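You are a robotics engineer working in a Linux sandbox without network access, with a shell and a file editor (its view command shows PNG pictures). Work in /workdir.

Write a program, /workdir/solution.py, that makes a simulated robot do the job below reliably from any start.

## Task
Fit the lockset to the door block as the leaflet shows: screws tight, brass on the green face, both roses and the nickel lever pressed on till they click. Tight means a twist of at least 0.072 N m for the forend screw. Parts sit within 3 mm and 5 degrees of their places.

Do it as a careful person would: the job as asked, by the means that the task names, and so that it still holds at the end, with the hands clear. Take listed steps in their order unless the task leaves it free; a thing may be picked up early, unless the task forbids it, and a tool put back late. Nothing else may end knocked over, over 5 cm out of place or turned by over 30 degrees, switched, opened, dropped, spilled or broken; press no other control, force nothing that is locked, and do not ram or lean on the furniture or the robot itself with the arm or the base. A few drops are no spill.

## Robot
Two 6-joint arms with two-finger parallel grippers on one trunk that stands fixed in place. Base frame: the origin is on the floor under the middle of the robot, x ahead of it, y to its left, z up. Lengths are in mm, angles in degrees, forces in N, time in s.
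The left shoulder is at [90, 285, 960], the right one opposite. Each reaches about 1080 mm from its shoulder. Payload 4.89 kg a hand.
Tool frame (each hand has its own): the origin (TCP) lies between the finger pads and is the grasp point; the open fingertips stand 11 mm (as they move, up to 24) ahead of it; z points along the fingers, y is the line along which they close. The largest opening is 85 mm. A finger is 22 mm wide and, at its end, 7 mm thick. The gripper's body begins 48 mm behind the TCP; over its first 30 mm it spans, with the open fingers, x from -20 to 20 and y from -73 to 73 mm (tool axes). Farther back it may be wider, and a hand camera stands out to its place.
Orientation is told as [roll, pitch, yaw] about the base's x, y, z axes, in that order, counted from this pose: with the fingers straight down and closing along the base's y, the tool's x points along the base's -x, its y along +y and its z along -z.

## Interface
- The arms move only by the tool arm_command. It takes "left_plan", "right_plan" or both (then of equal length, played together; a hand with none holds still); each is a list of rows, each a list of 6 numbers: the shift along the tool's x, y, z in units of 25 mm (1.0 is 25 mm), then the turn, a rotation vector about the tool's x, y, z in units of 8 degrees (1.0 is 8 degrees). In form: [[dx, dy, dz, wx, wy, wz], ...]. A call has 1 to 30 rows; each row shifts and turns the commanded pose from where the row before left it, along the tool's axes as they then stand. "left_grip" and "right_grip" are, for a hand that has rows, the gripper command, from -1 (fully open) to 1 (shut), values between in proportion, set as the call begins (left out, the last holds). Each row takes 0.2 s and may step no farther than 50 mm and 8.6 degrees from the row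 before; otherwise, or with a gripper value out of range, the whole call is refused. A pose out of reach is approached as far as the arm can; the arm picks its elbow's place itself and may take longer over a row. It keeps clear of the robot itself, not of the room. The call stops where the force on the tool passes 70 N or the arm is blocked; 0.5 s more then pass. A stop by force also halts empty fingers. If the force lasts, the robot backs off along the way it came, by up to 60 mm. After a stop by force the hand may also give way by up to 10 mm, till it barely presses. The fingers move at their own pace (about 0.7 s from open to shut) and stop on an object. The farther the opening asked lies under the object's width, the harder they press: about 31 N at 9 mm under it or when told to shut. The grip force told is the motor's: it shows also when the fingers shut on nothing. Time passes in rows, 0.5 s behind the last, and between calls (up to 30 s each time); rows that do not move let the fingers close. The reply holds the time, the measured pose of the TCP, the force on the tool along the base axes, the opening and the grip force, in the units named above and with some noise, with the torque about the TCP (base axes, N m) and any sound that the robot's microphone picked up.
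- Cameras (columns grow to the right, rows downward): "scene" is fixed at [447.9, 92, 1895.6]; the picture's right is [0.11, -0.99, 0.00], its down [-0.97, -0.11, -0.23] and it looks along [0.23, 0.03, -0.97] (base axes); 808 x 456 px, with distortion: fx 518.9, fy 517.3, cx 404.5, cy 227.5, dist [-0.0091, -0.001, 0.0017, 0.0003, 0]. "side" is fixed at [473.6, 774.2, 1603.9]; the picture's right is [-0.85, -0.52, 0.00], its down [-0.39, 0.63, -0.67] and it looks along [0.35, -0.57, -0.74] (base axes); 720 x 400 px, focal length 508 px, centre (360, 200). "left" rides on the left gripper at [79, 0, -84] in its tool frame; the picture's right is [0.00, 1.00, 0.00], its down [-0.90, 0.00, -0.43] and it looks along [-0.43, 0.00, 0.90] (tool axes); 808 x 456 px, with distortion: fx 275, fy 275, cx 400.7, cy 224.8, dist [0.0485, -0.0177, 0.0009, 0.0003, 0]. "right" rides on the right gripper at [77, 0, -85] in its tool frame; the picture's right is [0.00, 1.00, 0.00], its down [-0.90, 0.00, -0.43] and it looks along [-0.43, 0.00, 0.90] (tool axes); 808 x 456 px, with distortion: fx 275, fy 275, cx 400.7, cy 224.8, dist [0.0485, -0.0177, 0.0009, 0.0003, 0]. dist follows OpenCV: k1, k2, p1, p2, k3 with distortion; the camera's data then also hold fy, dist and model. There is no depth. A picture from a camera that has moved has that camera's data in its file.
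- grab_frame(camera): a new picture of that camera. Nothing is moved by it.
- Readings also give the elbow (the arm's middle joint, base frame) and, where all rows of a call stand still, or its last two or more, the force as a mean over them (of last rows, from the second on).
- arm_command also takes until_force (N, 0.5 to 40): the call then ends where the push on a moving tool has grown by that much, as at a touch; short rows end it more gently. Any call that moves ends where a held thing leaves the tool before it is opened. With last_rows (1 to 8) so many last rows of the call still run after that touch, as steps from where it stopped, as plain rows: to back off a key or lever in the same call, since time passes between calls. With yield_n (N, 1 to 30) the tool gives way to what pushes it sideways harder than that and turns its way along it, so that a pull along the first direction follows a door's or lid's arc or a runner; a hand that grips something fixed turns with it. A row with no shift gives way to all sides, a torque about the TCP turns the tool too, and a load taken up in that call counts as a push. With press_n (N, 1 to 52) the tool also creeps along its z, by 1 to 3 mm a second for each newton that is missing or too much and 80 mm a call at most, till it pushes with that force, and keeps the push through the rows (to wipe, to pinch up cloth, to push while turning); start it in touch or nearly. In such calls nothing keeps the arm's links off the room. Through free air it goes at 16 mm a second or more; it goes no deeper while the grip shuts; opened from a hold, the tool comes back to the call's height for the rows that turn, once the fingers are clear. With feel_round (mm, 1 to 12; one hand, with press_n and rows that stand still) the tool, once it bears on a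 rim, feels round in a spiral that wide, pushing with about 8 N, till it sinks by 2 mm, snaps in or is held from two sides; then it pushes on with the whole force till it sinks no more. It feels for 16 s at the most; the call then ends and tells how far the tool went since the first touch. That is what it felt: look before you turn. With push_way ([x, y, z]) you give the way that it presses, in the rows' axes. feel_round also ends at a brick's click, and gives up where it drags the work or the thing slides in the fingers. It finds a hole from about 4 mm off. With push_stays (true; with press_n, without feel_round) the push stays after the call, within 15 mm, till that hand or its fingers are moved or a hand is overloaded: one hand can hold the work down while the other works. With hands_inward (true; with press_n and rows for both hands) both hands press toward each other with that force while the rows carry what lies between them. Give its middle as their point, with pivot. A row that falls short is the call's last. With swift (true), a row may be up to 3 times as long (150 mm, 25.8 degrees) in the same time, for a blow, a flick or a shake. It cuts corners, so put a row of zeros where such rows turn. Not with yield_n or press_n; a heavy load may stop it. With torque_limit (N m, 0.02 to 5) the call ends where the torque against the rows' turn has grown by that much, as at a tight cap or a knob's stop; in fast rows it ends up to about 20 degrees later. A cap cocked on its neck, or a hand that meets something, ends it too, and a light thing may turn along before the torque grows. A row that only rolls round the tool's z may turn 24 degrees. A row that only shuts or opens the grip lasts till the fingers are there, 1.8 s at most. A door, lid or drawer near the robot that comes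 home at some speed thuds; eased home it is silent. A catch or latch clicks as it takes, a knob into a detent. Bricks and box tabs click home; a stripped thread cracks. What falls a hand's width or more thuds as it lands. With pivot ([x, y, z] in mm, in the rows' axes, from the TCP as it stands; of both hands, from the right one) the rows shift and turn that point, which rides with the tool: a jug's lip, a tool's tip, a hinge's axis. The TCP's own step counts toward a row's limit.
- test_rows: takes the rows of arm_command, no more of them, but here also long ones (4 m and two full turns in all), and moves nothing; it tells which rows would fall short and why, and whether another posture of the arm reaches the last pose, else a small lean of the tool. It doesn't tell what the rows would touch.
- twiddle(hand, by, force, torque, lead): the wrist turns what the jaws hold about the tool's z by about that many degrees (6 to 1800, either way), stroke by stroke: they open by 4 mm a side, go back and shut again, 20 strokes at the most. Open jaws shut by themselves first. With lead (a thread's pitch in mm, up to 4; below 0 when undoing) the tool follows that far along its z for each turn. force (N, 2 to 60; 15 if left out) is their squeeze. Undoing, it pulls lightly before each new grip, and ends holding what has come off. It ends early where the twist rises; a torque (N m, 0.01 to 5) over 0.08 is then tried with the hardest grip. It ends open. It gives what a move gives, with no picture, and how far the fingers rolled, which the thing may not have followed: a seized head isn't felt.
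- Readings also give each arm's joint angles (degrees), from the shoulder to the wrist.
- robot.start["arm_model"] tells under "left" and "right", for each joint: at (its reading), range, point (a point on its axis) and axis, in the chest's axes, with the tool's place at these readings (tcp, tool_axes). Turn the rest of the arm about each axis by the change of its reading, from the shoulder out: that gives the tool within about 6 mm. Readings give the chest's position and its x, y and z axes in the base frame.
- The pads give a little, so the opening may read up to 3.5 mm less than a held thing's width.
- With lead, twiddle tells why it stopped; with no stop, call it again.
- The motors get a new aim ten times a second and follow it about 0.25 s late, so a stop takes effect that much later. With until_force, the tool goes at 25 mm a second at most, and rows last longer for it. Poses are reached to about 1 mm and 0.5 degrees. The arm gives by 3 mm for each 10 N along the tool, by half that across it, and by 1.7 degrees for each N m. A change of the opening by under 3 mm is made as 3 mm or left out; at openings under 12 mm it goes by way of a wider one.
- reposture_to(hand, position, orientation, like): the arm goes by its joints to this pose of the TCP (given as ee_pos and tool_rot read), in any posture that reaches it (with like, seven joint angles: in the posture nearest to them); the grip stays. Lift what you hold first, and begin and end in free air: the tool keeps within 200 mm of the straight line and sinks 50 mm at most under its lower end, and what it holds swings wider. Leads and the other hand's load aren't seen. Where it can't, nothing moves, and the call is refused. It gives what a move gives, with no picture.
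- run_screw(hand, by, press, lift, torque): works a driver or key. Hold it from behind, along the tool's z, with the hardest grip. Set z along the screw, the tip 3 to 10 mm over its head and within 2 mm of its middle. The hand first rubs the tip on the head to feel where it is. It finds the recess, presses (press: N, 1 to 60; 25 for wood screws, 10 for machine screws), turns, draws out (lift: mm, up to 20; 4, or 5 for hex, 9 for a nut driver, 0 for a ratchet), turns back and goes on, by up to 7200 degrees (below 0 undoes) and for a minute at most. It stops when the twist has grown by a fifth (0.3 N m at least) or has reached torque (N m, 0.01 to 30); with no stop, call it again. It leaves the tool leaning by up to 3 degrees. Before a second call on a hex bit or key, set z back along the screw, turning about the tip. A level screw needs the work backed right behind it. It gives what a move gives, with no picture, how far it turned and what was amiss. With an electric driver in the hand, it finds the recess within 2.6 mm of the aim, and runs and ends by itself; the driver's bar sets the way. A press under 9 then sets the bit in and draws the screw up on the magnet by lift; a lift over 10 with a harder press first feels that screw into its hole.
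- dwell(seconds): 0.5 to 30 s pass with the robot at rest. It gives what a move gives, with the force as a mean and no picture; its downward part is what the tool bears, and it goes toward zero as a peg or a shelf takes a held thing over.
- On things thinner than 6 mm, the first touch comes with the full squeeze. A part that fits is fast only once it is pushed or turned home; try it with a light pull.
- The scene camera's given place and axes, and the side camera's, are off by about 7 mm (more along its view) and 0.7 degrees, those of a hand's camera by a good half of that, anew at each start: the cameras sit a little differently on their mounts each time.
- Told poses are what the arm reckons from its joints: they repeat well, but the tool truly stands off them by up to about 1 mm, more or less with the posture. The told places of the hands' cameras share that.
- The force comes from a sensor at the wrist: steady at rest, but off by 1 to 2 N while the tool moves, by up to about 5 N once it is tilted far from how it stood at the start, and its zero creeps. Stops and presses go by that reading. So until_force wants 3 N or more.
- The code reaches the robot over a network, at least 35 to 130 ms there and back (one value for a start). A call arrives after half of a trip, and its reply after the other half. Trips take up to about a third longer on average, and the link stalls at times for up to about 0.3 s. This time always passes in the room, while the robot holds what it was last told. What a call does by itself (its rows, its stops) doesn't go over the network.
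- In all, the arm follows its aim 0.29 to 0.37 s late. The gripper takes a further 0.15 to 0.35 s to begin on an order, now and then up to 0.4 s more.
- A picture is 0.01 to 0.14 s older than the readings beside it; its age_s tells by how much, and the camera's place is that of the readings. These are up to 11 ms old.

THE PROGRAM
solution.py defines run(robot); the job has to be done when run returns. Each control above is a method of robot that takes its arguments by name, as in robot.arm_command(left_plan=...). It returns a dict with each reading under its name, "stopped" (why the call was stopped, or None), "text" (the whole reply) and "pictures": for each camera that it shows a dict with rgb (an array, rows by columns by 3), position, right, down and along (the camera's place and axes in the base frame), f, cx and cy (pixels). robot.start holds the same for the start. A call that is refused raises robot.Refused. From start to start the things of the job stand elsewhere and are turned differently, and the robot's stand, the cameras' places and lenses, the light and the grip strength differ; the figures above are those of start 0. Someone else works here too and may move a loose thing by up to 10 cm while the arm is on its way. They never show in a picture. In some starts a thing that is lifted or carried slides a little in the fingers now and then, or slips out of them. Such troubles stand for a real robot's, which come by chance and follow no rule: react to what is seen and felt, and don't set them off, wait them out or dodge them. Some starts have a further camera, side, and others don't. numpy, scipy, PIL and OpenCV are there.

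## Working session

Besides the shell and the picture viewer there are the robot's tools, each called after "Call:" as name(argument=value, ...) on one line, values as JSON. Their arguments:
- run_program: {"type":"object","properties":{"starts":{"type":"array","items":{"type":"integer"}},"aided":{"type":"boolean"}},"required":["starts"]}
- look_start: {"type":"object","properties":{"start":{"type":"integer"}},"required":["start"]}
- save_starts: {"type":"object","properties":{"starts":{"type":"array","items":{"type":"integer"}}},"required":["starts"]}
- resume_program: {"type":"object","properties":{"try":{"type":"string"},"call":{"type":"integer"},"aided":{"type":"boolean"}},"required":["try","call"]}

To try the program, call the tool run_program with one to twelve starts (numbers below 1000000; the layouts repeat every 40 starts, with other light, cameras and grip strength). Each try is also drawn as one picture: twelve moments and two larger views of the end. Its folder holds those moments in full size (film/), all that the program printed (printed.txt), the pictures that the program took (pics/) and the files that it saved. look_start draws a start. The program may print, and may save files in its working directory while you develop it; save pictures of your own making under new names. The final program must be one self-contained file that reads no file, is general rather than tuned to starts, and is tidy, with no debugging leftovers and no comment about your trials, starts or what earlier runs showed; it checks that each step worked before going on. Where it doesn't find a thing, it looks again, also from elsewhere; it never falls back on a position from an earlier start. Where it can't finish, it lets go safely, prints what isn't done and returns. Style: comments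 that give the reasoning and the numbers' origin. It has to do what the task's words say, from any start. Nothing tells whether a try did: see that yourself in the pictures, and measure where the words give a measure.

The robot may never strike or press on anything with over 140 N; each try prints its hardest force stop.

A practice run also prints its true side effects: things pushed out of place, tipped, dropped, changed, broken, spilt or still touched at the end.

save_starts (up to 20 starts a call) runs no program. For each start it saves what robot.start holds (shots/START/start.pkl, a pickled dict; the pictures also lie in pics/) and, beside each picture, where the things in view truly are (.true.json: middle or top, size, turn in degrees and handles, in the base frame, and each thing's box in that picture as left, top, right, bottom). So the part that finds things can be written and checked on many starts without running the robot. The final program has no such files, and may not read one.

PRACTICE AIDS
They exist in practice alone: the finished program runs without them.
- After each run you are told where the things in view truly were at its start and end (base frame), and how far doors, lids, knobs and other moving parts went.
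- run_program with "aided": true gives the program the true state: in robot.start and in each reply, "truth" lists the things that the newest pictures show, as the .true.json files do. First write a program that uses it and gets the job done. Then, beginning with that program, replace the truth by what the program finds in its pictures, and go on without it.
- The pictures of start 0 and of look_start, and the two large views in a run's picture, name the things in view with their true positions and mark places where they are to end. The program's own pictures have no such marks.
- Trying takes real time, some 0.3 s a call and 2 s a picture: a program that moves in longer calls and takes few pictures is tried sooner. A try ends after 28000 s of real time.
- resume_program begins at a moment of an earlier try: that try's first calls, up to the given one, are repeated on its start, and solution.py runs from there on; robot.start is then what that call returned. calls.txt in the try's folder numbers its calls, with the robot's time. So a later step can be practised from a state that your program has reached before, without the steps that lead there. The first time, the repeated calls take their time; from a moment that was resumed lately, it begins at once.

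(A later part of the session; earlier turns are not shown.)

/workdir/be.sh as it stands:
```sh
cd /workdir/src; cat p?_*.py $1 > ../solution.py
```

```bash
cd /workdir; sh be.sh dev.py; sed -n 90,160p src/p0_math.py; cat src/p3_vision.py
```

```text
    return np.linalg.norm(step[:3]), np.linalg.norm(step[3:])


def line(a, b, count):
    """count poses on the straight way from a (left out) to b."""
    step = step_of(inv(a) @ b)
    return np.array([a @ pose_of(step * k / count) for k in range(1, count + 1)])


class Solid:
    """A prism whose section is a rounded rectangle: a box, a round bar or an oval bar."""

    def __init__(self, pose, size, corner=0.0):
        self.pose, self.size, self.corner = pose, np.asarray(size, float), corner

    def at(self, pose):
        return Solid(pose @ self.pose, self.size, self.corner)

    def grown(self, more):
        return Solid(self.pose, self.size + 2 * more, max(self.corner + more, 0))

    def balls(self):
        """Balls (x, y, z, radius) that about fill the prism."""
        radius = max(self.size.min() / 2, 4.0)
        free = np.maximum(self.size / 2 - radius, 0)
        grid = np.array(list(itertools.product(
            *[np.linspace(-f, f, 1 + math.ceil(f / max(radius * 0.8, 6))) for f in free])))
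        if self.corner > radius:
            core = self.size[:2] / 2 - self.corner
            nearest = np.clip(grid[:, :2], -core, core)
            out = grid[:, :2] - nearest
            reach = np.minimum(np.linalg.norm(out, axis=1, keepdims=True), self.corner - radius)
            grid[:, :2] = nearest + unit(out) * reach
        return np.c_[carry(self.pose, grid), np.full(len(grid), radius)]


def box(x, y, z, corner=0.0):
    """The prism between these limits, with its upright edges rounded."""
    limits = np.array([x, y, z], float)
    return Solid(shift(limits.mean(1)), limits[:, 1] - limits[:, 0], corner)


def bar(a, b, diameter):
    a, b = np.asarray(a, float), np.asarray(b, float)
    side = X if abs(unit(b - a)[0]) < 0.9 else Y
    return Solid(frame((a + b) / 2, b - a, side),
                 (diameter, diameter, np.linalg.norm(b - a)), diameter / 2)


class Solids:
    """Several solids, laid out so that many points can be tested at once."""

    def __init__(self, solids):
        back = np.array([inv(s.pose) for s in solids], np.float32)
        self.axes = [np.ascontiguousarray(back[:, k, :3].T) for k in range(3)]
        self.origin = [back[:, k, 3] for k in range(3)]
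        self.corner = np.array([s.corner for s in solids], np.float32)
        self.half = np.array([s.size / 2 for s in solids], np.float32).T

    def distance(self, points):
        """The signed distance from each point to the nearest solid."""
        points = points.astype(np.float32)
        x, y, z = (np.abs(points @ self.axes[k] + self.origin[k]) - self.half[k] for k in range(3))
        x, y = x + self.corner, y + self.corner
        flat = (np.sqrt(np.maximum(x, 0) ** 2 + np.maximum(y, 0) ** 2)
                + np.minimum(np.maximum(x, y), 0) - self.corner)
        return (np.sqrt(np.maximum(flat, 0) ** 2 + np.maximum(z, 0) ** 2)
                + np.minimum(np.maximum(flat, z), 0)).min(-1)


# ---------------------------------------------------------------------------
# Seeing.  Polished metal takes any colour from its surroundings, so things are
# known by their outlines: first roughly, in pictures redrawn as seen from
# straight above, then exactly, by laying the solids' edges on the picture's.
# ---------------------------------------------------------------------------

FAINT = 1.0   # an edge this steep (Lab units a pixel; about three times the grain) counts half


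class Picture:
    """A hand camera's picture, freed of distortion, and what of the robot stands in it."""

    def __init__(self, hand, shot, robot_solids):
        self.hand, self.robot_solids = hand, robot_solids
        self.told = self.pose = frame(shot["position"], shot["along"], shot["right"])
        self.lens = np.array([[shot["f"], 0, shot["cx"]], [0, shot.get("fy", shot["f"]), shot["cy"]], [0, 0, 1]])
        self.size = np.array(shot["rgb"].shape[1::-1])
        maps = cv2.initUndistortRectifyMap(self.lens, np.array(shot.get("dist", [0.0] * 5)), None, self.lens,
                                           tuple(self.size), cv2.CV_32FC1)
        rgb = cv2.remap(shot["rgb"], *maps, cv2.INTER_CUBIC, borderMode=cv2.BORDER_REPLICATE)
        self.lab = cv2.GaussianBlur(cv2.cvtColor(np.float32(rgb / 255), cv2.COLOR_RGB2Lab), (0, 0), 0.6)
        self.glare = min(5 * float((rgb.min(2) > 248).mean()), 1.0)  # 1 where a fifth of it is plain white

    def project(self, points):
        """Pixels of points in the base frame, and whether they fall well inside the picture."""
        local = carry(inv(self.pose), points)
        pixels = (local @ self.lens.T)[:, :2] / np.maximum(local[:, 2:], 1.0)
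        return pixels, (local[:, 2] > 20) & (pixels > 12).all(1) & (pixels < self.size - 12).all(1)

    def sample(self, pixels):
        """The Lab colours at a table of pixels."""
        return cv2.remap(self.lab, np.float32(pixels), None, cv2.INTER_LINEAR, borderMode=cv2.BORDER_REPLICATE)

    def lines(self, shape, pose, others):
        """Points, some 4 pixels apart, on those lines of a shape that are in sight; and their directions."""
        eye = self.pose[:3, 3]
        spacing = 2 ** (round(2 * math.log2(np.linalg.norm(pose[:3, 3] - eye) / 70)) / 2)
        points, ways = visible(shape, pose, eye, spacing)
        keep = self.project(points)[1]
        keep[keep] = ~hidden(points[keep], eye, others + self.robot_solids)
        return points[keep], ways[keep]

    def uncovered(self, solids):
        """A mask of the pixels that show neither the robot nor these solids."""
        mask = np.zeros(self.size[::-1], np.float32)
        mask[8:-8, 12:-12] = 1
        for solid in self.robot_solids + solids:
            local = carry(inv(self.pose), outline(solid, self.pose[:3, 3], 8.0, ends=True)[0])
            local = local[local[:, 2] > 15]
            if len(local) > 2:
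                hull = cv2.convexHull(np.int32((local @ self.lens.T)[:, :2] / local[:, 2:]))
                cv2.fillConvexPoly(mask, hull, 0)
        return cv2.erode(mask, np.ones((5, 5)))


@functools.cache
def section(width, length, corner, spacing, ends):
    """Points round a rounded rectangle, and the outline's direction there."""
    def shares(stretch):
        count = max(round(stretch / spacing), 2 * (stretch > 0))
        return np.linspace(0, 1, count + 1) if ends else (np.arange(count) + 0.5) / max(count, 1)

    centres = CORNERS * (np.array([width, length]) / 2 - corner)
    points, angles = [], []
    for k in range(4):
        here, there = centres[k], centres[(k + 1) % 4]
        bend, side = shares(corner * math.pi / 2), shares(np.linalg.norm(there - here))
        points += [np.tile(here, (len(bend), 1)), here + side[:, None] * (there - here)]
        angles += [k + bend, np.full(len(side), k + 1)]
    angles = np.concatenate(angles) * math.pi / 2
    out = np.c_[np.cos(angles), np.sin(angles)]
    return np.concatenate(points) + corner * out, np.c_[-out[:, 1], out[:, 0]]


def outline(solid, eye, spacing, ends=False):
    """Points on a solid's edges, and where its sides turn away from the eye; and the lines' directions."""
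    width, length, height = solid.size
    ring, ways = section(width, length, solid.corner, spacing, ends)
    levels = {-height / 2, height / 2}
    points = [np.c_[ring, np.full(len(ring), z)] for z in levels]
    ways = [np.c_[ways, np.zeros(len(ring))]] * len(levels)
    count, eye = round(height / spacing), carry(inv(solid.pose), eye)[:2]
    for signs in CORNERS if count else []:
        centre = signs * (solid.size[:2] / 2 - solid.corner)
        places, distance = [centre], np.linalg.norm(eye - centre)
        if solid.corner:
            angles = (math.atan2(*(eye - centre)[::-1])
                      + np.array([-1, 1]) * math.acos(solid.corner / max(distance, solid.corner)))
            places = [centre + solid.corner * out for out in np.c_[np.cos(angles), np.sin(angles)]
                      if (out * signs > 0).all()]
        for place in places:
            points.append(np.c_[np.tile(place, (count, 1)), ((np.arange(count) + 0.5) / count - 0.5) * height])
            ways.append(np.tile(Z, (count, 1)))
    return carry(solid.pose, np.concatenate(points)), np.concatenate(ways) @ solid.pose[:3, :3].T


def hidden(points, eye, solids):
    """Which points the solids hide from the eye.  Each solid is taken as a prism of 16 sides."""
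    angles = np.arange(16) * math.pi / 8
    normals = np.r_[np.c_[np.cos(angles), np.sin(angles), np.zeros(16)], [Z, -Z]]
    out = np.zeros(len(points), bool)
    rays = unit(points - eye)
    for solid in solids:
        to, radius = solid.pose[:3, 3] - eye, np.linalg.norm(solid.size) / 2
        near = np.flatnonzero(~out & (rays @ to > math.sqrt(max(to @ to - radius ** 2, 0)) - 1e6 * (to @ to < radius ** 2)))
        if len(near):
            limits = np.abs(normals) @ (solid.size / 2 - solid.corner * (X + Y)) - 0.12
            limits[:16] += 0.98 * solid.corner
            back = inv(solid.pose)
            a, b = carry(back, points[near]) @ normals.T - limits, carry(back, eye) @ normals.T - limits
            crossing = a / np.where(a == b, 1e-9, a - b)
            enter = np.where(a > 0, np.where(b > 0, 2, crossing), 0).max(1)
            out[near] = enter < np.where(b > 0, crossing, 1).min(1, where=a <= 0, initial=1)
    return out


def visible(shape, pose, eye, spacing):
    """Points on those lines of a shape that it does not hide itself, and their directions."""
    solids = shape.at(pose)
    lines = [(*outline(s, eye, spacing), 0 * Z) for s in solids]
    for mark in (m.at(pose) for m in shape.marks):
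        if unit(eye - mark.pose[:3, 3]) @ mark.pose[:3, 2] > 0.25:
            lines.append((*outline(mark, eye, spacing), 4 * mark.pose[:3, 2]))  # it may lie in a recess
    keep = ~hidden(np.concatenate([points + lift for points, _, lift in lines]), eye, solids)
    return [np.concatenate([line[k] for line in lines])[keep] for k in (0, 1)]


class Edges:
    """The edges that pictures show across the lines of a shape at a supposed pose."""

    def __init__(self, shape, pose, pictures, others, axes, spread, most):
        """A step of the pose is counted in these axes, in units of spread.

        Edges are sought as far off as such steps reach, but most pixels at the most.
        """
        offsets = np.arange(-most - 1, most + 2.0)
        slopes, steepness = [], []
        for picture in pictures:
            points, ways = picture.lines(shape, pose, others)
            if not len(points):
                continue
            pixels = picture.project(points)[0]
            along = unit(picture.project(points + 0.1 * ways)[0] - pixels)
            across = np.c_[-along[:, 1], along[:, 0]]
            colours = np.mean([picture.sample((pixels + k * along)[:, None] + offsets[:, None] * across[:, None])
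                               for k in (-1.2, 0, 1.2)], 0)
            steepness.append(np.linalg.norm(np.gradient(colours, axis=1), axis=2))
            local = carry(inv(picture.pose), points)
            pull = np.c_[across, -(across * local[:, :2]).sum(1) / local[:, 2]] * picture.lens[0, 0] / local[:, 2:]
            pull = pull @ picture.pose[:3, :3].T @ axes[:3, :3]
            slopes.append(np.c_[pull, np.cross(carry(inv(axes), points), pull) * math.pi / 180] * spread)
        self.slopes = np.concatenate(slopes or [np.zeros((0, 6))])   # pixels across the line for each step
        steepness = np.concatenate(steepness or [np.zeros((0, len(offsets)))])
        before, peak, after = steepness[:, :-2], steepness[:, 1:-1], steepness[:, 2:]
        self.strength = np.where((peak > before) & (peak >= after), peak ** 2 / (peak ** 2 + FAINT ** 2), 0)
        self.at = offsets[1:-1] + np.clip((before - after) / 2 / np.minimum(before + after - 2 * peak, -1e-6), -1, 1)

    def nearness(self, step, blur):
        off = self.at - (self.slopes @ step)[:, None]
        return self.strength * np.exp(-0.5 * (off / blur) ** 2), off

    def best_step(self, so_far, scale):
        """The step that lays the most lines on edges: drawn by lot, ever nearer round the best ones."""
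        rng, most = np.random.default_rng(0), self.at.shape[1] // 2
        some = rng.permutation(len(self.at))[:500]
        steps = np.r_[np.zeros((1, 6)), rng.normal(0, scale, (1500, 6))]
        reach = np.median(np.linalg.norm(self.slopes, axis=1)) * scale
        for share in (0.3, 0.15, 0.07, 0.03):
            blur = max(reach * share * 0.7, 0.8)
            table = np.zeros((len(some), 2 * most + 3), np.float32)
            for k in range(-math.ceil(2 * blur), math.ceil(2 * blur) + 1):
                np.maximum(table, cv2.warpAffine(np.float32(self.strength[some]), np.float32([[1, 0, k + 1], [0, 1, 0]]),
                                                 table.shape[::-1]) * math.exp(-0.5 * (k / blur) ** 2), out=table)
            columns = np.clip(np.rint(steps @ self.slopes[some].T).astype(int) + most + 1, 0, 2 * most + 2)
            worth = (table[np.arange(len(some)), columns].mean(1) * min(len(self.at), 150) / 2
                     - 0.5 * ((so_far + steps) ** 2).sum(1))
            best = steps[np.argsort(-worth)[:20]]
            steps = np.r_[best, np.repeat(best, 30, 0) + rng.normal(0, scale * share, (600, 6))]
        return best[0]

    def settle(self, so_far, step):
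        """Least squares from a good step on.  Returns the step, and how firmly the edges hold it."""
        for blur in (1.5, 1.2, 1.0, 0.8, 0.8, 0.8):
            weights, off = self.nearness(step, blur)
            weights /= weights.sum(1, keepdims=True) + 0.25
            firmness = self.slopes.T * weights.sum(1) @ self.slopes
            step = step + np.linalg.solve(firmness + np.eye(6), self.slopes.T @ (weights * off).sum(1) - so_far - step)
        return step, firmness


Fit = collections.namedtuple("Fit", "pose share count doubt")


def fit(shape, pose, pictures, spread, others=(), axes=None):
    """Lay a shape's lines on the pictures' edges.

    spread tells how far it may be from pose: along and about the given axes, or else its own.
    The result tells the share of its lines' points that lie on an edge, their count, and
    the covariance that is left.
    """
    axes = pose if axes is None else axes
    spread, total, start = np.array(spread, float), np.zeros(6), inv(axes) @ pose
    for scale, most in ((1.0, 30), (0.3, 10), (0, 5)):
        edges = Edges(shape, pose, pictures, list(others), axes @ shift(total[:3] * spread[:3]), spread, most)
        if len(edges.at) < 8:
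            return Fit(pose, 0.0, 0, np.diag(spread ** 2))
        step, firmness = edges.settle(total, edges.best_step(total, scale) if scale else np.zeros(6))
        total += step
        pose = axes @ pose_of(total * spread) @ start
    return Fit(pose, edges.nearness(step, 1.0)[0].max(1).mean(), len(edges.at),
               np.linalg.inv(firmness + np.eye(6)) * np.outer(spread, spread))


def sharpness(height, squared_distance):
< truncated lines 285-304 >
...erspective(layer, warp, self.cells, flags=cv2.INTER_LINEAR | cv2.WARP_INVERSE_MAP)
                             for layer in (picture.lab, uncovered))
            x, y = np.meshgrid(*[np.arange(count, dtype=np.float32) for count in self.cells], sparse=True)
            eye = np.float32(inv(local)[:3, 3])
            squared = (x * self.cell - eye[0]) ** 2 + (y * self.cell - eye[1]) ** 2 + eye[2] ** 2
            ahead = warp[2, 0] * x + warp[2, 1] * y + warp[2, 2] > 0
            weight = (free > 0.99) * ahead * sharpness(eye[2], squared) * (1 - 0.9 * picture.glare)
            total, weights = total + measure(colours) * weight[..., None], weights + weight
        return np.float32(total / weights[..., None])

    @staticmethod
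    def grain(colours):
        """How plainly each pixel lies on an edge, as a vector at twice the edge's angle."""
        colours = cv2.GaussianBlur(colours, (0, 0), 0.7)
        x, y = (cv2.Sobel(colours, -1, *order, scale=1 / 8) for order in ((1, 0), (0, 1)))
        xx, yy, xy = (cv2.transform(a * b, np.ones((1, 3))) for a, b in ((x, x), (y, y), (x, y)))
        return np.dstack([yy - xx, -2 * xy]) / (xx + yy + (1.5 * FAINT) ** 2)[..., None]

    def peaks(self, worth, count):
        """Rows and columns of the highest separate peaks."""
        rows, columns = np.nonzero((worth == maximum_filter(worth, round(24 / self.cell))) & (worth > 0))
        best = np.argsort(-worth[rows, columns])[:count]
        return zip(rows[best], columns[best])

    def search(self, shape, rest, count, yaws=(0, 360)):
        """The likeliest poses of a shape that lies on the table as in rest, but anywhere and turned anyhow."""
        middle = carry(rest, shape.middle) * (X + Y)
        rest = shift(-middle) @ rest
        points, ways = visible(shape, rest, 1e5 * Z, 4.0)
        keep = np.random.default_rng(0).permutation(np.flatnonzero(np.abs(ways[:, 2]) < 0.7))
        layers = np.rint(points[keep, 2] / 16)
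        keep = keep[[(layers == layer).mean() > 0.12 for layer in layers]][:64]
        points, angles = points[keep], np.arctan2(ways[keep, 1], ways[keep, 0])
        layers, radius = np.rint(points[:, 2] / 16), np.linalg.norm(points[:, :2], axis=1).max()
        stride = 1 + round(radius / 120)   # a large thing may be sought in larger steps
        cell, answers = self.cell * stride, {}
        rim = math.ceil(radius / cell) + 1
        for layer in set(layers):
            grain = self.blend(points[layers == layer, 2].mean(), self.grain)
            answers[layer] = [np.pad(cv2.dilate(np.maximum(grain @ np.float32([math.cos(a), math.sin(a)]), 0),
                                                np.ones((2 * stride + 1,) * 2))[::stride, ::stride], rim)
                              for a in np.arange(8) * math.pi / 4]
        height, width = grain[::stride, ::stride].shape[:2]
        best, best_yaw = np.zeros((2, height, width), np.float32)
        turns = len(shape.twins) if abs(rest[2, 2]) > 0.9 else 1
        for yaw in np.arange(*yaws, min(100 * cell / radius, 15) * turns) / turns:
            offsets = np.rint(carry(turn(Z, yaw), points)[:, :2] / cell).astype(int) + rim
            bins = np.rint((angles + math.radians(yaw)) * 8 / math.pi).astype(int) % 8
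            worth = np.zeros_like(best)
            for layer, k, (column, row) in zip(layers, bins, offsets):
                worth += answers[layer][k][row:row + height, column:column + width]
            best_yaw[worth > best] = yaw
            np.maximum(best, worth, out=best)
        return [self.corner @ shift(column * cell, row * cell, 0) @ turn(Z, best_yaw[row, column]) @ rest
                for row, column in self.peaks(best, count)]


def yellowness(shape, pose, pictures, others):
    """How much yellower than the table round it a thing is, where it shows most: glare hides brass."""
    points = carry(pose, shape.balls[:, :3])
    around = points.mean(0) + np.random.default_rng(0).uniform(-70, 70, (80, 3)) * (X + Y)
    values = [0.0]
    for picture in pictures:
        seen = picture.project(points)[1] & ~hidden(points, picture.pose[:3, 3], others + picture.robot_solids)
        if seen.mean() > 0.6:
            inside, outside = (picture.sample(picture.project(p)[0][None])[0, :, 2] for p in (points[seen], around))
            values.append(np.percentile(inside, 70) - np.percentile(outside, 35))
    return max(values)


def of_colour(brass, shape, pose, pictures, others):
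    """Whether a thing is brass, or is not, as it should be.  Nickel comes to 7 at the most, brass to 18 at the least."""
    return brass is None or brass == (yellowness(shape, pose, best_views(shape, pose, pictures, others), others) > 12)


def best_views(shape, pose, pictures, others, count=4):
    """The pictures that show a thing largest and least hidden."""
    points = carry(pose, shape.balls[::1 + len(shape.balls) // 40, :3])
    worth = [(p.project(points)[1] & ~hidden(points, p.pose[:3, 3], others + p.robot_solids)).mean() ** 2
             * (1 - 0.6 * p.glare) / np.linalg.norm(points.mean(0) - p.pose[:3, 3]) for p in pictures]
    return [pictures[k] for k in np.argsort(worth)[::-1][:count] if worth[k] > 0.3 * max(worth)]


def fit_lying(shape, pose, pictures, others, off=4.0):
    """Fit a thing that lies on the table, up to about off millimetres from pose."""
    yaw = 0.01 if len(shape.twins) > 2 and abs(pose[2, 2]) > 0.99 else min(70 * off / shape.radius, 15)
    return fit(shape, pose, best_views(shape, pose, pictures, others), (off, off, 0.7, 0.4, 0.4, yaw),
               others, shift(carry(pose, shape.middle)))


def fit_free(shape, pose, pictures, others):
    """Fit a thing that may lean anyhow, a few millimetres and degrees from pose."""
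    return fit(shape, pose, pictures, [2.5] * 3 + [min(150 / shape.radius, 6)] * 3, others, shift(carry(pose, shape.middle)))


def calibrate(pictures, door):
    """The door's pose, and how each hand's camera really sits, from many views of the door.

    A camera is off its told place by some 4 mm and half a degree, and the hand
    itself by up to 1 mm in each posture.
    """
    sights = []
    for picture in pictures:
        seen = fit(DOOR, door, [picture], (6, 6, 6, 0.8, 0.8, 1.2))
        if seen.share > 0.55 and seen.count > 250:
            weight = inv(np.linalg.cholesky(4 * seen.doubt + np.diag([0.4] * 3 + [0.06] * 3) ** 2))
            sights.append((picture, inv(picture.pose) @ seen.pose, weight))

    def unpack(x):
        return door @ shift(x[:3]) @ turn(Z, x[3]), dict(zip(HANDS, (pose_of(x[4:10]), pose_of(x[10:]))))

    def misfit(x):
        pose, mounts = unpack(x)
        return np.concatenate([weight @ step_of(inv(pose) @ picture.told @ mounts[picture.hand] @ seen)
                               for picture, seen, weight in sights]
                              + [x[4:] / (([5] * 3 + [0.5] * 3) * 2), [(pose[2, 3] - TABLE - DOOR_HEIGHT) / 0.5]])

    door, mounts = unpack(least_squares(misfit, np.zeros(16), loss="soft_l1", f_scale=1.5).x)
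    for picture in pictures:
        picture.pose = picture.told @ mounts[picture.hand]
    return door, mounts


def candidates(shape, rests, pictures, others, patch, brass=None, yaws=(0, 360)):
    """The places on a patch (a corner and a size) where a thing may lie, the likeliest first."""
    overhead = Overhead(pictures, *patch, others, 1.5 if shape is SCREW else 2.0)
    solid, found = Solids(others), []
    for rest in rests:
        poses = overhead.search(shape, rest, 6, yaws)
        if len(shape.twins) == 1 and yaws == (0, 360):
            # From above, one end may be taken for the other.
            middles = [carry(pose, shape.middle) for pose in poses[:3]]
            poses += [shift(middle) @ turn(Z, 180) @ shift(-middle) @ pose for middle, pose in zip(middles, poses)]
        for pose in poses:
            seen = fit_lying(shape, pose, pictures, others, 4.0)
            if shape.radius > 125 and seen.share > 0.25:   # it was sought in larger steps, and may have settled beside its place
                seen = max([seen] + [fit_lying(shape, seen.pose @ shift(*off, 0), pictures, others, 6.0) for off in 8 * CORNERS],
                           key=lambda seen: seen.share)
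            points = carry(seen.pose, shape.balls[:, :3])
            in_the_open = solid.distance(points).min() > 0 and hidden(points, points[0] + 2000 * Z, others).mean() < 0.3
            if seen.share > 0.3 and in_the_open and of_colour(brass, shape, seen.pose, pictures, others):
                found.append(seen)
    return sorted(found, key=lambda seen: -seen.share)


class Strays:
    """The edges in some pictures that nothing known accounts for: among them, a thing that has fallen is sought."""

    def __init__(self, pictures, plain, busy):
        """plain are the shapes and poses of things that it may lie on; busy are solids to be masked altogether."""
        self.pictures, self.maps, self.sums = pictures, [], []
        self.others = busy + [s for shape, pose in plain for s in shape.at(pose)]
        for picture in pictures:
            grain = Overhead.grain(picture.lab)
            angle, strength = np.arctan2(grain[..., 1], grain[..., 0]) / 2, np.linalg.norm(grain, axis=2)
            steep = 150 * FAINT * np.sqrt(strength / (1.001 - strength))
            edges = cv2.Canny(np.int16(-steep * np.sin(angle)), np.int16(steep * np.cos(angle)), 130, 220, L2gradient=True) > 0
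            free = np.uint8(picture.uncovered(busy))
            for shape, pose in plain:
                for pixel in picture.project(picture.lines(shape, pose, busy)[0])[0]:
                    cv2.circle(free, np.int32(pixel.round()), 3, 0, -1)
            edges &= free > 0
            self.sums.append(cv2.integral(np.uint8(edges)))
            self.maps.append(np.array([cv2.distanceTransform(np.uint8(
                ~edges | (np.cos(2 * angle - k * math.pi / 4) < 0.75)), cv2.DIST_L2, 3) for k in range(8)]))

    def heaps(self, spots, odds, radius, count):
        """Those of these spots, well apart, round which the pictures show the most stray edge, weighed by odds."""
        total, weights = 0, 0.1
        for picture, sums in zip(self.pictures, self.sums):
            pixels, seen = picture.project(spots)
            seen[seen] = ~hidden(spots[seen], picture.pose[:3, 3], self.others + picture.robot_solids)
            depth = np.maximum(carry(inv(picture.pose), spots)[:, 2], 20)
            reach = radius * picture.lens[0, 0] / depth
            (x0, y0), (x1, y1) = (np.clip(pixels + side * reach[:, None], 0, picture.size).astype(int).T for side in (-1, 1))
            weight = seen * np.minimum(300 / depth, 1) ** 2
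            total = total + weight * np.sqrt((sums[y1, x1] - sums[y0, x1] - sums[y1, x0] + sums[y0, x0]) / reach)
            weights = weights + weight
        plenty, heaps = odds * total / weights, []
        for _ in range(count):
            heaps.append(spots[plenty.argmax()])
            plenty[np.linalg.norm(spots - heaps[-1], axis=1) < 1.4 * radius] = 0
        return heaps

    def worth(self, shape, poses, pictures, blur):
        """How much of its lines a shape has within about blur millimetres of stray edges, at each of these poses."""
        ways, points, alongs, lengths = outlooks(shape)
        total = 0
        for picture in pictures:
            distances, local = self.maps[self.pictures.index(picture)], np.float32(inv(picture.pose) @ poses)
            middles, turns = carry(local, shape.middle[None])[:, 0], np.swapaxes(local[:, :3, :3], 1, 2)
            k = (np.float32((turns @ -middles[..., None])[..., 0]) @ ways.T).argmax(1)
            at, along = points[k] @ turns + local[:, None, :3, 3], alongs[k] @ turns
            depth = np.maximum(at[..., 2], 20)
            x, y = at[..., 0] / depth, at[..., 1] / depth
            bins = np.rint(np.arctan2(along[..., 1] - y * along[..., 2], along[..., 0] - x * along[..., 2]) * (8 / math.pi))
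            f, centre = picture.lens[0, 0], picture.lens[:2, 2] + 0.5
            off = distances[bins.astype(int) % 8, np.clip(y * f + centre[1], 0, picture.size[1] - 1).astype(int),
                            np.clip(x * f + centre[0], 0, picture.size[0] - 1).astype(int)]
            total = total + np.maximum(1 - off / (1 + blur * f / depth), 0).mean(1) * lengths[k]
        return total

    def search(self, shape, spot):
        """The best fit of a shape that lies turned anyhow, with its middle near a spot.

        Poses are drawn by lot, and the best ones are varied ever less.  Once, they are also
        turned about the axes of their solids, in case only one of these lies right.
        """
        rng, balls = np.random.default_rng(0), shape.balls[::1 + len(shape.balls) // 30]
        count, blur, centred = 25000, shape.radius / 6, shift(-shape.middle)
        pictures = best_views(shape, shift(spot) @ centred, self.pictures, self.others, 3)
        poses = poses_at(spot + rng.normal(0, shape.radius, (count, 3)) * (0.3, 0.3, 0.15),
                         Rotation.random(count, random_state=rng))[:, None] @ centred
        flips = np.array([s.pose @ turn(X, over) @ turn(Z, roll) @ inv(s.pose)
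                          for s in shape.solids for over in (0, 180) for roll in range(0, 360, 15)])
        for keep in (300, 150, 40, 150, 60, 30, 15, 8):
            every = poses.reshape(-1, 4, 4)
            sunk = np.maximum(TABLE - (carry(every, balls[:, :3])[..., 2] - balls[:, 3]).min(1), 0)
            worth = (self.worth(shape, every, pictures, blur) * np.exp(-(sunk / blur) ** 2 / 8)).reshape(len(poses), -1)
            best = np.argsort(-worth.max(1))[:keep]
            poses = poses[best, worth.argmax(1)[best], None]
            if keep == 40:
                poses = (poses @ flips).reshape(-1, 1, 4, 4)
            else:
                blur = max(0.75 * blur, 1.5)
                steps = rng.normal(0, 0.55 * blur, (40, 6)) * np.repeat([1, 1.5 / shape.radius], 3) * (np.arange(40) > 0)[:, None]
                poses = poses @ inv(centred) @ poses_at(steps[:, :3], Rotation.from_rotvec(steps[:, 3:])) @ centred
        return max((fit_free(shape, pose, pictures, self.others) for pose in poses[:6, 0]),
                   key=lambda seen: seen.share * min(seen.count, 60))


@functools.cache
def outlooks(shape):
    """For many ways to look at a shape: 40 points on the lines in sight, their directions, and a weight for their length."""
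    ways = unit(np.random.default_rng(0).normal(size=(250, 3)))
    points, alongs, lengths = [], [], []
    for way in ways:
        at, along = visible(shape, np.eye(4), shape.middle + 350 * way, shape.radius / 25)
        length = np.cumsum(np.linalg.norm(np.cross(along, way), axis=1))
        some = np.searchsorted(length, (np.arange(40) + 0.5) / 40 * length[-1])
        points.append(at[some]), alongs.append(along[some]), lengths.append(length[-1])
    return np.float32(ways), np.float32(points), np.float32(alongs), np.sqrt(np.divide(lengths, max(lengths)))
```

Call:
run_program(starts=[36,37,38,39,7,8,35], aided=true)

```text
start 36: the program ran to its end; ended at 2802 s after 1178 calls; force stops 0; side effects: none; picture: runs/071_start36/film.png
truly, at the start (base frame, mm): mortise lock middle [852.0, 155.0, 780.0], turned -92.0 degrees; brass lever middle [644.0, 231.0, 729.0], turned 2.0 degrees; thumbturn cylinder middle [623.0, -37.0, 757.0], turned 108.0 degrees; forend screw middle [790.0, -176.0, 723.0], turned -40.0 degrees; forend screw middle [626.0, 90.0, 723.0], turned -137.0 degrees; brass rose middle [766.0, 254.0, 725.0], turned 79.0 degrees; nickel rose middle [724.0, 84.0, 725.0], turned -9.0 degrees; nickel lever middle [657.0, -411.0, 729.0], turned -71.0 degrees; drilled block middle [680.0, -200.0, 729.0], turned -90.0 degrees; electric cross screwdriver middle [884.0, -313.0, 879.0], turned -116.0 degrees
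truly, at the end (base frame, mm): mortise lock middle [770.0, -20.0, 869.0], turned -90.0 degrees; brass lever middle [800.0, -3.0, 797.0], turned -106.0 degrees; thumbturn cylinder middle [743.0, -33.0, 842.0], turned -90.0 degrees; forend screw middle [838.0, -20.0, 892.0], turned 169.0 degrees; forend screw middle [702.0, -20.0, 892.0], turned 141.0 degrees; brass rose middle [800.0, 7.0, 843.0], turned -180.0 degrees; nickel rose middle [800.0, -47.0, 843.0], turned 0.0 degrees; nickel lever middle [801.0, -81.0, 797.0], turned -1.0 degrees
truly, parts that move: way bar (green end pushed in: it drives in; red: o slides from -5 (shut) to 5 (open) mm: 5 at the start, 5 to 5 on the way, 5 at the end; electric cross screwdriver shaft turns from 0 (shut) to 360 (open) degrees: -0 at the start, -0 to -0 on the way, -0 at the end
Trouble: the far forend screw has slipped out of the right hand.
Trouble: the thumbturn cylinder has slipped out of the right hand.
Trouble: no hand can get at the thumbturn cylinder.
Trouble: the right hand got no proper hold of the thumbturn cylinder.
Trouble: the nickel lever has slipped out of the right hand.
LEFT [] time 2802.1 calls 1177 pics 191 cpu 237
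OFF [] grip 35.6

start 37: the program ran to its end; ended at 1831 s after 862 calls; force stops 0; side effects: none; picture: runs/071_start37/film.png
truly, at the start (base frame, mm): mortise lock middle [767.0, 255.0, 780.0], turned -106.0 degrees; brass lever middle [606.0, 429.0, 729.0], turned -11.0 degrees; thumbturn cylinder middle [638.0, -317.0, 757.0], turned -134.0 degrees; forend screw middle [638.0, -182.0, 723.0], turned -13.0 degrees; forend screw middle [702.0, 20.0, 723.0], turned -159.0 degrees; brass rose middle [755.0, 485.0, 725.0], turned -108.0 degrees; nickel rose middle [609.0, 252.0, 725.0], turned -65.0 degrees; nickel lever middle [726.0, -283.0, 729.0], turned -112.0 degrees; electric cross screwdriver middle [880.0, -148.0, 879.0], turned -90.0 degrees; drilled block middle [630.0, -50.0, 729.0], turned -90.0 degrees; slotted block middle [767.0, 255.0, 742.0], turned -106.0 degrees; cross screwdriver middle [882.0, -232.0, 821.0], turned -90.0 degrees; way bar (green end pushed in: it drives in; red: o middle [875.0, -148.0, 828.0], slid to 5.0 (shut -5.0, open 5.0)
truly, at the end (base frame, mm): mortise lock middle [720.0, 130.0, 869.0], turned -90.0 degrees; brass lever middle [750.0, 147.0, 797.0], turned -92.0 degrees; thumbturn cylinder middle [693.0, 117.0, 842.0], turned -90.0 degrees; forend screw middle [652.0, 130.0, 892.0], turned 96.0 degrees; forend screw middle [788.0, 130.0, 892.0], turned -128.0 degrees; brass rose middle [750.0, 157.0, 843.0], turned 0.0 degrees; nickel rose middle [750.0, 103.0, 843.0], turned 180.0 degrees; nickel lever middle [749.0, 69.0, 797.0], turned -8.0 degrees
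truly, parts that move: way bar (green end pushed in: it drives in; red: o slides from -5 (shut) to 5 (open) mm: 5 at the start, 5 to 5 on the way, 5 at the end; electric cross screwdriver shaft turns from 0 (shut) to 360 (open) degrees: -0 at the start, -0 to -0 on the way, -0 at the end
LEFT [] time 1830.6 calls 861 pics 78 cpu 61
OFF [] grip 29.6

start 38: the program ran to its end; ended at 1787 s after 822 calls; force stops 0; side effects: none; picture: runs/071_start38/film.png
truly, at the start (base frame, mm): mortise lock middle [841.0, 322.0, 780.0], turned -101.0 degrees; brass lever middle [674.0, 368.0, 729.0], turned -14.0 degrees; thumbturn cylinder middle [618.0, 30.0, 757.0], turned -90.0 degrees; forend screw middle [619.0, 144.0, 723.0], turned -60.0 degrees; forend screw middle [617.0, 242.0, 723.0], turned 164.0 degrees; brass rose middle [829.0, 439.0, 725.0], turned 29.0 degrees; nickel rose middle [725.0, -232.0, 725.0], turned -70.0 degrees; nickel lever middle [643.0, -248.0, 729.0], turned -92.0 degrees; slotted block middle [841.0, 322.0, 742.0], turned -101.0 degrees
truly, at the end (base frame, mm): mortise lock middle [770.0, 130.0, 869.0], turned -90.0 degrees; brass lever middle [800.0, 147.0, 797.0], turned -97.0 degrees; thumbturn cylinder middle [743.0, 117.0, 842.0], turned -90.0 degrees; forend screw middle [838.0, 130.0, 892.0], turned 27.0 degrees; forend screw middle [702.0, 130.0, 892.0], turned 128.0 degrees; brass rose middle [800.0, 157.0, 843.0], turned 0.0 degrees; nickel rose middle [800.0, 103.0, 843.0], turned 180.0 degrees; nickel lever middle [800.0, 69.0, 797.0], turned -3.0 degrees
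truly, parts that move: way bar (green end pushed in: it drives in; red: o slides from -5 (shut) to 5 (open) mm: 5 at the start, 5 to 5 on the way, 5 at the end; electric cross screwdriver shaft turns from 0 (shut) to 360 (open) degrees: -0 at the start, -0 to -0 on the way, -0 at the end
Trouble: a pose is out of the left arm's reach.
LEFT [] time 1786.6 calls 821 pics 74 cpu 56
OFF [] grip 33.7

start 39: the program ran to its end; ended at 1752 s after 798 calls; force stops 0; side effects: lk lever in is still touched; picture: runs/071_start39/film.png
truly, at the start (base frame, mm): mortise lock middle [816.0, 172.0, 780.0], turned -127.0 degrees; brass lever middle [634.0, 217.0, 729.0], turned -10.0 degrees; thumbturn cylinder middle [857.0, -168.0, 757.0], turned -171.0 degrees; forend screw middle [919.0, -57.0, 723.0], turned -11.0 degrees; forend screw middle [723.0, -247.0, 723.0], turned 131.0 degrees; brass rose middle [757.0, 306.0, 725.0], turned -166.0 degrees; nickel rose middle [537.0, -259.0, 725.0], turned 104.0 degrees; nickel lever middle [656.0, -356.0, 729.0], turned -125.0 degrees; drilled block middle [630.0, -200.0, 729.0], turned -90.0 degrees; slotted block middle [816.0, 172.0, 742.0], turned -127.0 degrees
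truly, at the end (base frame, mm): mortise lock middle [720.0, -20.0, 869.0], turned -90.0 degrees; brass lever middle [749.0, -4.0, 797.0], turned -107.0 degrees; thumbturn cylinder middle [693.0, -33.0, 842.0], turned -90.0 degrees; forend screw middle [788.0, -20.0, 892.0], turned -85.0 degrees; brass rose middle [750.0, 7.0, 843.0], turned 0.0 degrees; nickel rose middle [750.0, -47.0, 843.0], turned 0.0 degrees; nickel lever middle [750.0, -117.0, 799.0], turned 157.0 degrees; drilled block middle [630.0, -200.0, 729.0], turned -90.0 degrees; way bar (green end pushed in: it drives in; red: o middle [887.0, -292.0, 828.0], slid to 5.0 (shut -5.0, open 5.0); electric cross screwdriver middle [891.0, -290.0, 879.0], turned -72.0 degrees; electric cross screwdriver shaft middle [892.0, -290.0, 775.0], turned to -0.0 degrees (shut 0.0, open 360.0); tool block middle [906.0, -330.0, 755.0], turned -72.0 degrees; cross screwdriver middle [919.0, -369.0, 821.0], turned -72.0 degrees; slotted block middle [816.0, 172.0, 742.0], turned -127.0 degrees; leaflet middle [1018.0, 192.0, 853.0], turned -88.0 degrees
truly, parts that move: way bar (green end pushed in: it drives in; red: o slides from -5 (shut) to 5 (open) mm: 5 at the start, 5 to 5 on the way, 5 at the end; electric cross screwdriver shaft turns from 0 (shut) to 360 (open) degrees: -0 at the start, -0 to -0 on the way, -0 at the end
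Trouble: there is no free way for the left hand.
Trouble: there is no free way for the left hand.
Trouble: there is no free way for the left hand.
Trouble: there is no free way for the left hand.
Trouble: there is no free way for the left hand.
Trouble: there is no free way for the left hand.
Trouble: there is no free way for the left hand.
Trouble: there is no free way for the left hand.
Trouble: there is no free way for the left hand.
Trouble: there is no free way for the left hand.
Trouble: there is no free way for the left hand.
Trouble: there is no free way for the left hand.
Trouble: there is no free way for the left hand.
Trouble: there is no free way for the left hand.
Trouble: there is no free way for the left hand.
Trouble: there is no free way for the left hand.
Trouble: there is no free way for the left hand.
Trouble: there is no free way for the left hand.
LEFT ['nickel lever'] time 1721.6 calls 797 pics 68 cpu 222
OFF ['nickel leverE[ 0.3 36.3 -0.8]'] grip 32.6

start 7: the program ran to its end; ended at 1839 s after 859 calls; force stops 0; side effects: none; picture: runs/071_start7/film.png
truly, at the start (base frame, mm): mortise lock middle [863.0, 147.0, 780.0], turned -97.0 degrees; brass lever middle [668.0, 289.0, 729.0], turned 11.0 degrees; thumbturn cylinder middle [808.0, -204.0, 757.0], turned -43.0 degrees; forend screw middle [922.0, 41.0, 723.0], turned 150.0 degrees; forend screw middle [669.0, 132.0, 723.0], turned 179.0 degrees; brass rose middle [857.0, 389.0, 725.0], turned -144.0 degrees; nickel rose middle [605.0, -138.0, 725.0], turned -179.0 degrees; nickel lever middle [659.0, -354.0, 729.0], turned -83.0 degrees
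truly, at the end (base frame, mm): mortise lock middle [770.0, 30.0, 869.0], turned -90.0 degrees; brass lever middle [800.0, 47.0, 797.0], turned -114.0 degrees; thumbturn cylinder middle [744.0, 17.0, 842.0], turned 90.0 degrees; forend screw middle [838.0, 30.0, 892.0], turned 107.0 degrees; forend screw middle [702.0, 30.0, 892.0], turned 57.0 degrees; brass rose middle [800.0, 57.0, 843.0], turned -180.0 degrees; nickel rose middle [800.0, 3.0, 843.0], turned -180.0 degrees; nickel lever middle [801.0, -31.0, 797.0], turned -1.0 degrees
truly, parts that move: way bar (green end pushed in: it drives in; red: o slides from -5 (shut) to 5 (open) mm: 5 at the start, 5 to 5 on the way, 5 at the end; electric cross screwdriver shaft turns from 0 (shut) to 360 (open) degrees: -0 at the start, -0 to -0 on the way, -0 at the end
LEFT [] time 1839.2 calls 858 pics 76 cpu 54
OFF [] grip 39.6

start 8: the program ran to its end; ended at 2028 s after 970 calls; force stops 0; side effects: none; picture: runs/071_start8/film.png
truly, at the start (base frame, mm): mortise lock middle [917.0, 208.0, 780.0], turned -105.0 degrees; brass lever middle [726.0, 224.0, 729.0], turned -30.0 degrees; thumbturn cylinder middle [782.0, -110.0, 757.0], turned -6.0 degrees; forend screw middle [983.0, -86.0, 723.0], turned -53.0 degrees; forend screw middle [771.0, -282.0, 723.0], turned -149.0 degrees; brass rose middle [784.0, 414.0, 725.0], turned 147.0 degrees; nickel rose middle [637.0, -73.0, 725.0], turned -145.0 degrees; nickel lever middle [760.0, -370.0, 729.0], turned -77.0 degrees; electric cross screwdriver middle [863.0, -278.0, 879.0], turned -94.0 degrees; cross screwdriver middle [859.0, -362.0, 821.0], turned -94.0 degrees; way bar (green end pushed in: it drives in;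 red: o middle [859.0, -278.0, 828.0], slid to 5.0 (shut -5.0, open 5.0); electric cross screwdriver shaft middle [864.0, -278.0, 775.0], turned to -0.0 degrees (shut 0.0, open 360.0); tool block middle [862.0, -321.0, 755.0], turned -94.0 degrees; drilled block middle [730.0, -150.0, 729.0], turned -90.0 degrees
truly, at the end (base frame, mm): mortise lock middle [820.0, 30.0, 869.0], turned -90.0 degrees; brass lever middle [850.0, 47.0, 797.0], turned -119.0 degrees; thumbturn cylinder middle [793.0, 17.0, 842.0], turned 90.0 degrees; forend screw middle [888.0, 30.0, 892.0], turned -125.0 degrees; forend screw middle [752.0, 30.0, 892.0], turned 172.0 degrees; brass rose middle [850.0, 57.0, 843.0], turned 180.0 degrees; nickel rose middle [850.0, 3.0, 843.0], turned -180.0 degrees; nickel lever middle [851.0, -31.0, 797.0], turned -1.0 degrees
truly, parts that move: way bar (green end pushed in: it drives in; red: o slides from -5 (shut) to 5 (open) mm: 5 at the start, 5 to 5 on the way, 5 at the end; electric cross screwdriver shaft turns from 0 (shut) to 360 (open) degrees: -0 at the start, -0 to -0 on the way, -0 at the end
LEFT [] time 2027.9 calls 969 pics 80 cpu 62
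OFF [] grip 38.0

start 35: the program ran to its end; ended at 1883 s after 821 calls; force stops 0; side effects: none; picture: runs/071_start35/film.png
truly, at the start (base frame, mm): mortise lock middle [981.0, 191.0, 780.0], turned -136.0 degrees; brass lever middle [939.0, 371.0, 729.0], turned -44.0 degrees; thumbturn cylinder middle [446.0, -111.0, 757.0], turned -53.0 degrees; forend screw middle [697.0, 25.0, 723.0], turned 21.0 degrees; forend screw middle [864.0, 5.0, 723.0], turned 148.0 degrees; brass rose middle [1105.0, 238.0, 725.0], turned -124.0 degrees; nickel rose middle [673.0, 226.0, 725.0], turned 112.0 degrees; nickel lever middle [578.0, -69.0, 729.0], turned -138.0 degrees; cross screwdriver middle [705.0, -110.0, 821.0], turned -162.0 degrees; electric cross screwdriver middle [784.0, -83.0, 879.0], turned -162.0 degrees; way bar (green end pushed in: it drives in; red: o middle [783.0, -79.0, 828.0], slid to 5.0 (shut -5.0, open 5.0)
truly, at the end (base frame, mm): mortise lock middle [813.0, 149.0, 869.0], turned -135.0 degrees; brass lever middle [846.0, 139.0, 797.0], turned -94.0 degrees; thumbturn cylinder middle [785.0, 158.0, 842.0], turned -135.0 degrees; forend screw middle [765.0, 197.0, 892.0], turned 127.0 degrees; forend screw middle [861.0, 100.0, 892.0], turned -137.0 degrees; brass rose middle [854.0, 147.0, 843.0], turned -45.0 degrees; nickel rose middle [815.0, 108.0, 843.0], turned 135.0 degrees; nickel lever middle [789.0, 86.0, 797.0], turned 136.0 degrees
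truly, parts that move: way bar (green end pushed in: it drives in; red: o slides from -5 (shut) to 5 (open) mm: 5 at the start, 5 to 5 on the way, 5 at the end; electric cross screwdriver shaft turns from 0 (shut) to 360 (open) degrees: -0 at the start, -0 to -0 on the way, -0 at the end
Trouble: the left hand got no proper hold of the far forend screw.
LEFT [] time 1883.3 calls 820 pics 82 cpu 74
OFF ['nickel leverE[2.8 0.1 1.5]'] grip 36.7
```

```bash
cd /workdir; W=220 ./lg 071_start39 745 800 | grep -v refit | head -60
```

```text
 745 1591 gauge c63 [pic54r] 0.85 n215 step [-1.1 0.8 0.5 0. 0.3 -1.2] rel [-0.2 0.5 100.2 0.1 0.4 -1. ] E[-0.1 -1.3 -0.5]
 751 1607 * r [745.6 35.7 856.1] F [-0.5, 1.1, -0.5] T -0.03 op 18.4 TOUCH
 751 1607 push brass lever [749.9 12. 844.9] 8 = 0.3
 752 1609 * r [745.2 35.5 855.9] F [-0.9, 1.1, -1.0] T -0.01 op 18.4 TOUCH
 752 1609 push brass lever [749.9 12. 844.9] 14 = 0.2
 759 1630 inspect c66 0.9 0.78 n208 E[1.4 0.6 1.2] [[749.0, -4.0, 797.0]]
 759 1630 > fit_part nickel lever
 759 1630 chain 0.2 rlr
 759 1630 > take nickel lever right G(w18 z[0.0, -1.0, 0.0] f0) [704.6 -335.9 730.7]
 766 1646 chain 0.2 rlr
 766 1646 > hand_over nickel lever left G(w19 z[0.0, 0.0, -1.0] f0) [695.7 -175.9 880.2]
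 768 1648 gauge c68 [pic58r] 0.85 n173 step [0.2 0.3 0.3 -0.2 0.3 -0.5] rel [-37.6 -55.3 124. 87.3 -76. 3.8] E[-0.9 -0.2 0.4]
 771 1655 gauge c69 [pic59r pic60l] 0.74 n284 step [-0.1 -0.2 -0.1 -0. -0.1 0.3] rel [-37.1 -55.3 124.1 87.1 -76.3 3.9] E[-0.9 -0.3 0.2]
 776 1663 chain 10.2 lr
 776 1663 > hand_over nickel lever right G(w19 z[1.0, 0.0, 0.0] f1) [658.2 53.2 887.6]
 779 1670 gauge c70 [pic61l] 0.76 n95 step [0.4 -1.1 -0.7 0.1 -1.9 0.4] rel [-42.8 -92. -104.7 -145.9 -16. 75.5] E[0.6 -0.6 1.3]
 782 1676 gauge c71 [pic62l pic63r] 0.62 n231 step [1. 0.1 0.1 -0.1 -0.9 -0.1] rel [-42.3 -91.7 -105.6 -145.4 -16.3 76.7] E[0.8 0.3 1.6]
 787 1684 chain 22.0 r
 787 1684 > insert nickel lever
 793 1708 gauge c74 [pic64l pic65r] 0.76 n285 step [-0.2 0.8 2.1 0.4 2.4 -0. ] rel [-0.2 0.2 39.2 0.4 2.4 0.3] E[0.4 -0.9 0.2]
 793 1708 ! aim there is no free way for the left hand
 793 1708 ! insert there is no free way for the left hand
 793 1708 ! fit_part there is no free way for the left hand
 793 1708 > fit_part nickel lever
 793 1708 chain 22.0 r
 793 1708 > insert nickel lever
 797 1722 gauge c77 [pic66l pic67r] 0.71 n286 step [0.1 0.4 -0.1 1. 0. -0.1] rel [-0.2 0.4 37.9 1. 0. 0. ] E[0.2 -1.6 -0.6]
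 797 1722 ! aim there is no free way for the left hand
 797 1722 ! insert there is no free way for the left hand
 797 1722 ! fit_part there is no free way for the left hand
 797 1722 > fit_part nickel lever
 797 1722 chain 0.7 rlr
 797 1722 > hand_over nickel lever left G(w19 z[0.0, -1.0, 0.0] f0) [708.2 -195. 852.7]
 797 1722 ! hand_over there is no free way for the left hand
 797 1722 ! fit_part there is no free way for the left hand
 797 1722 > fit_part nickel lever
 797 1722 chain 0.2 rlr
 797 1722 > hand_over nickel lever left G(w19 z[0.0, 0.0, -1.0] f0) [658.2 53.2 887.6]
 797 1722 ! hand_over there is no free way for the left hand
 797 1722 ! fit_part there is no free way for the left hand
 797 1722 > fit_part nickel lever
 797 1722 chain 0.6 rlr
 797 1722 > hand_over nickel lever left G(w19 z[0.0, -1.0, 0.0] f0) [667.7 250. 882.2]
 797 1722 ! hand_over there is no free way for the left hand
 797 1722 ! fit_part there is no free way for the left hand
 797 1722 > fit_part nickel lever
 797 1722 chain 0.2 rlr
 797 1722 > hand_over nickel lever left G(w19 z[0.0, 0.0, -1.0] f0) [658.2 53.2 887.6]
 797 1722 ! hand_over there is no free way for the left hand
 797 1722 ! fit_part there is no free way for the left hand
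 797 1722 > fit_part nickel lever
 797 1722 chain 0.9 rlr
 797 1722 > hand_over nickel lever left G(w19 z[0.0, 1.0, 0.0] f0) [641.6 -191. 856.3]
 797 1722 ! hand_over there is no free way for the left hand
 797 1722 ! fit_part there is no free way for the left hand
 797 1722 > fit_part nickel lever
 797 1722 chain 0.6 rlr
 797 1722 > hand_over nickel lever left G(w19 z[0.0, 0.0, 1.0] f0) [687.2 392.8 926.5]
 797 1722 ! hand_over there is no free way for the left hand
 797 1722 ! fit_part there is no free way for the left hand
```

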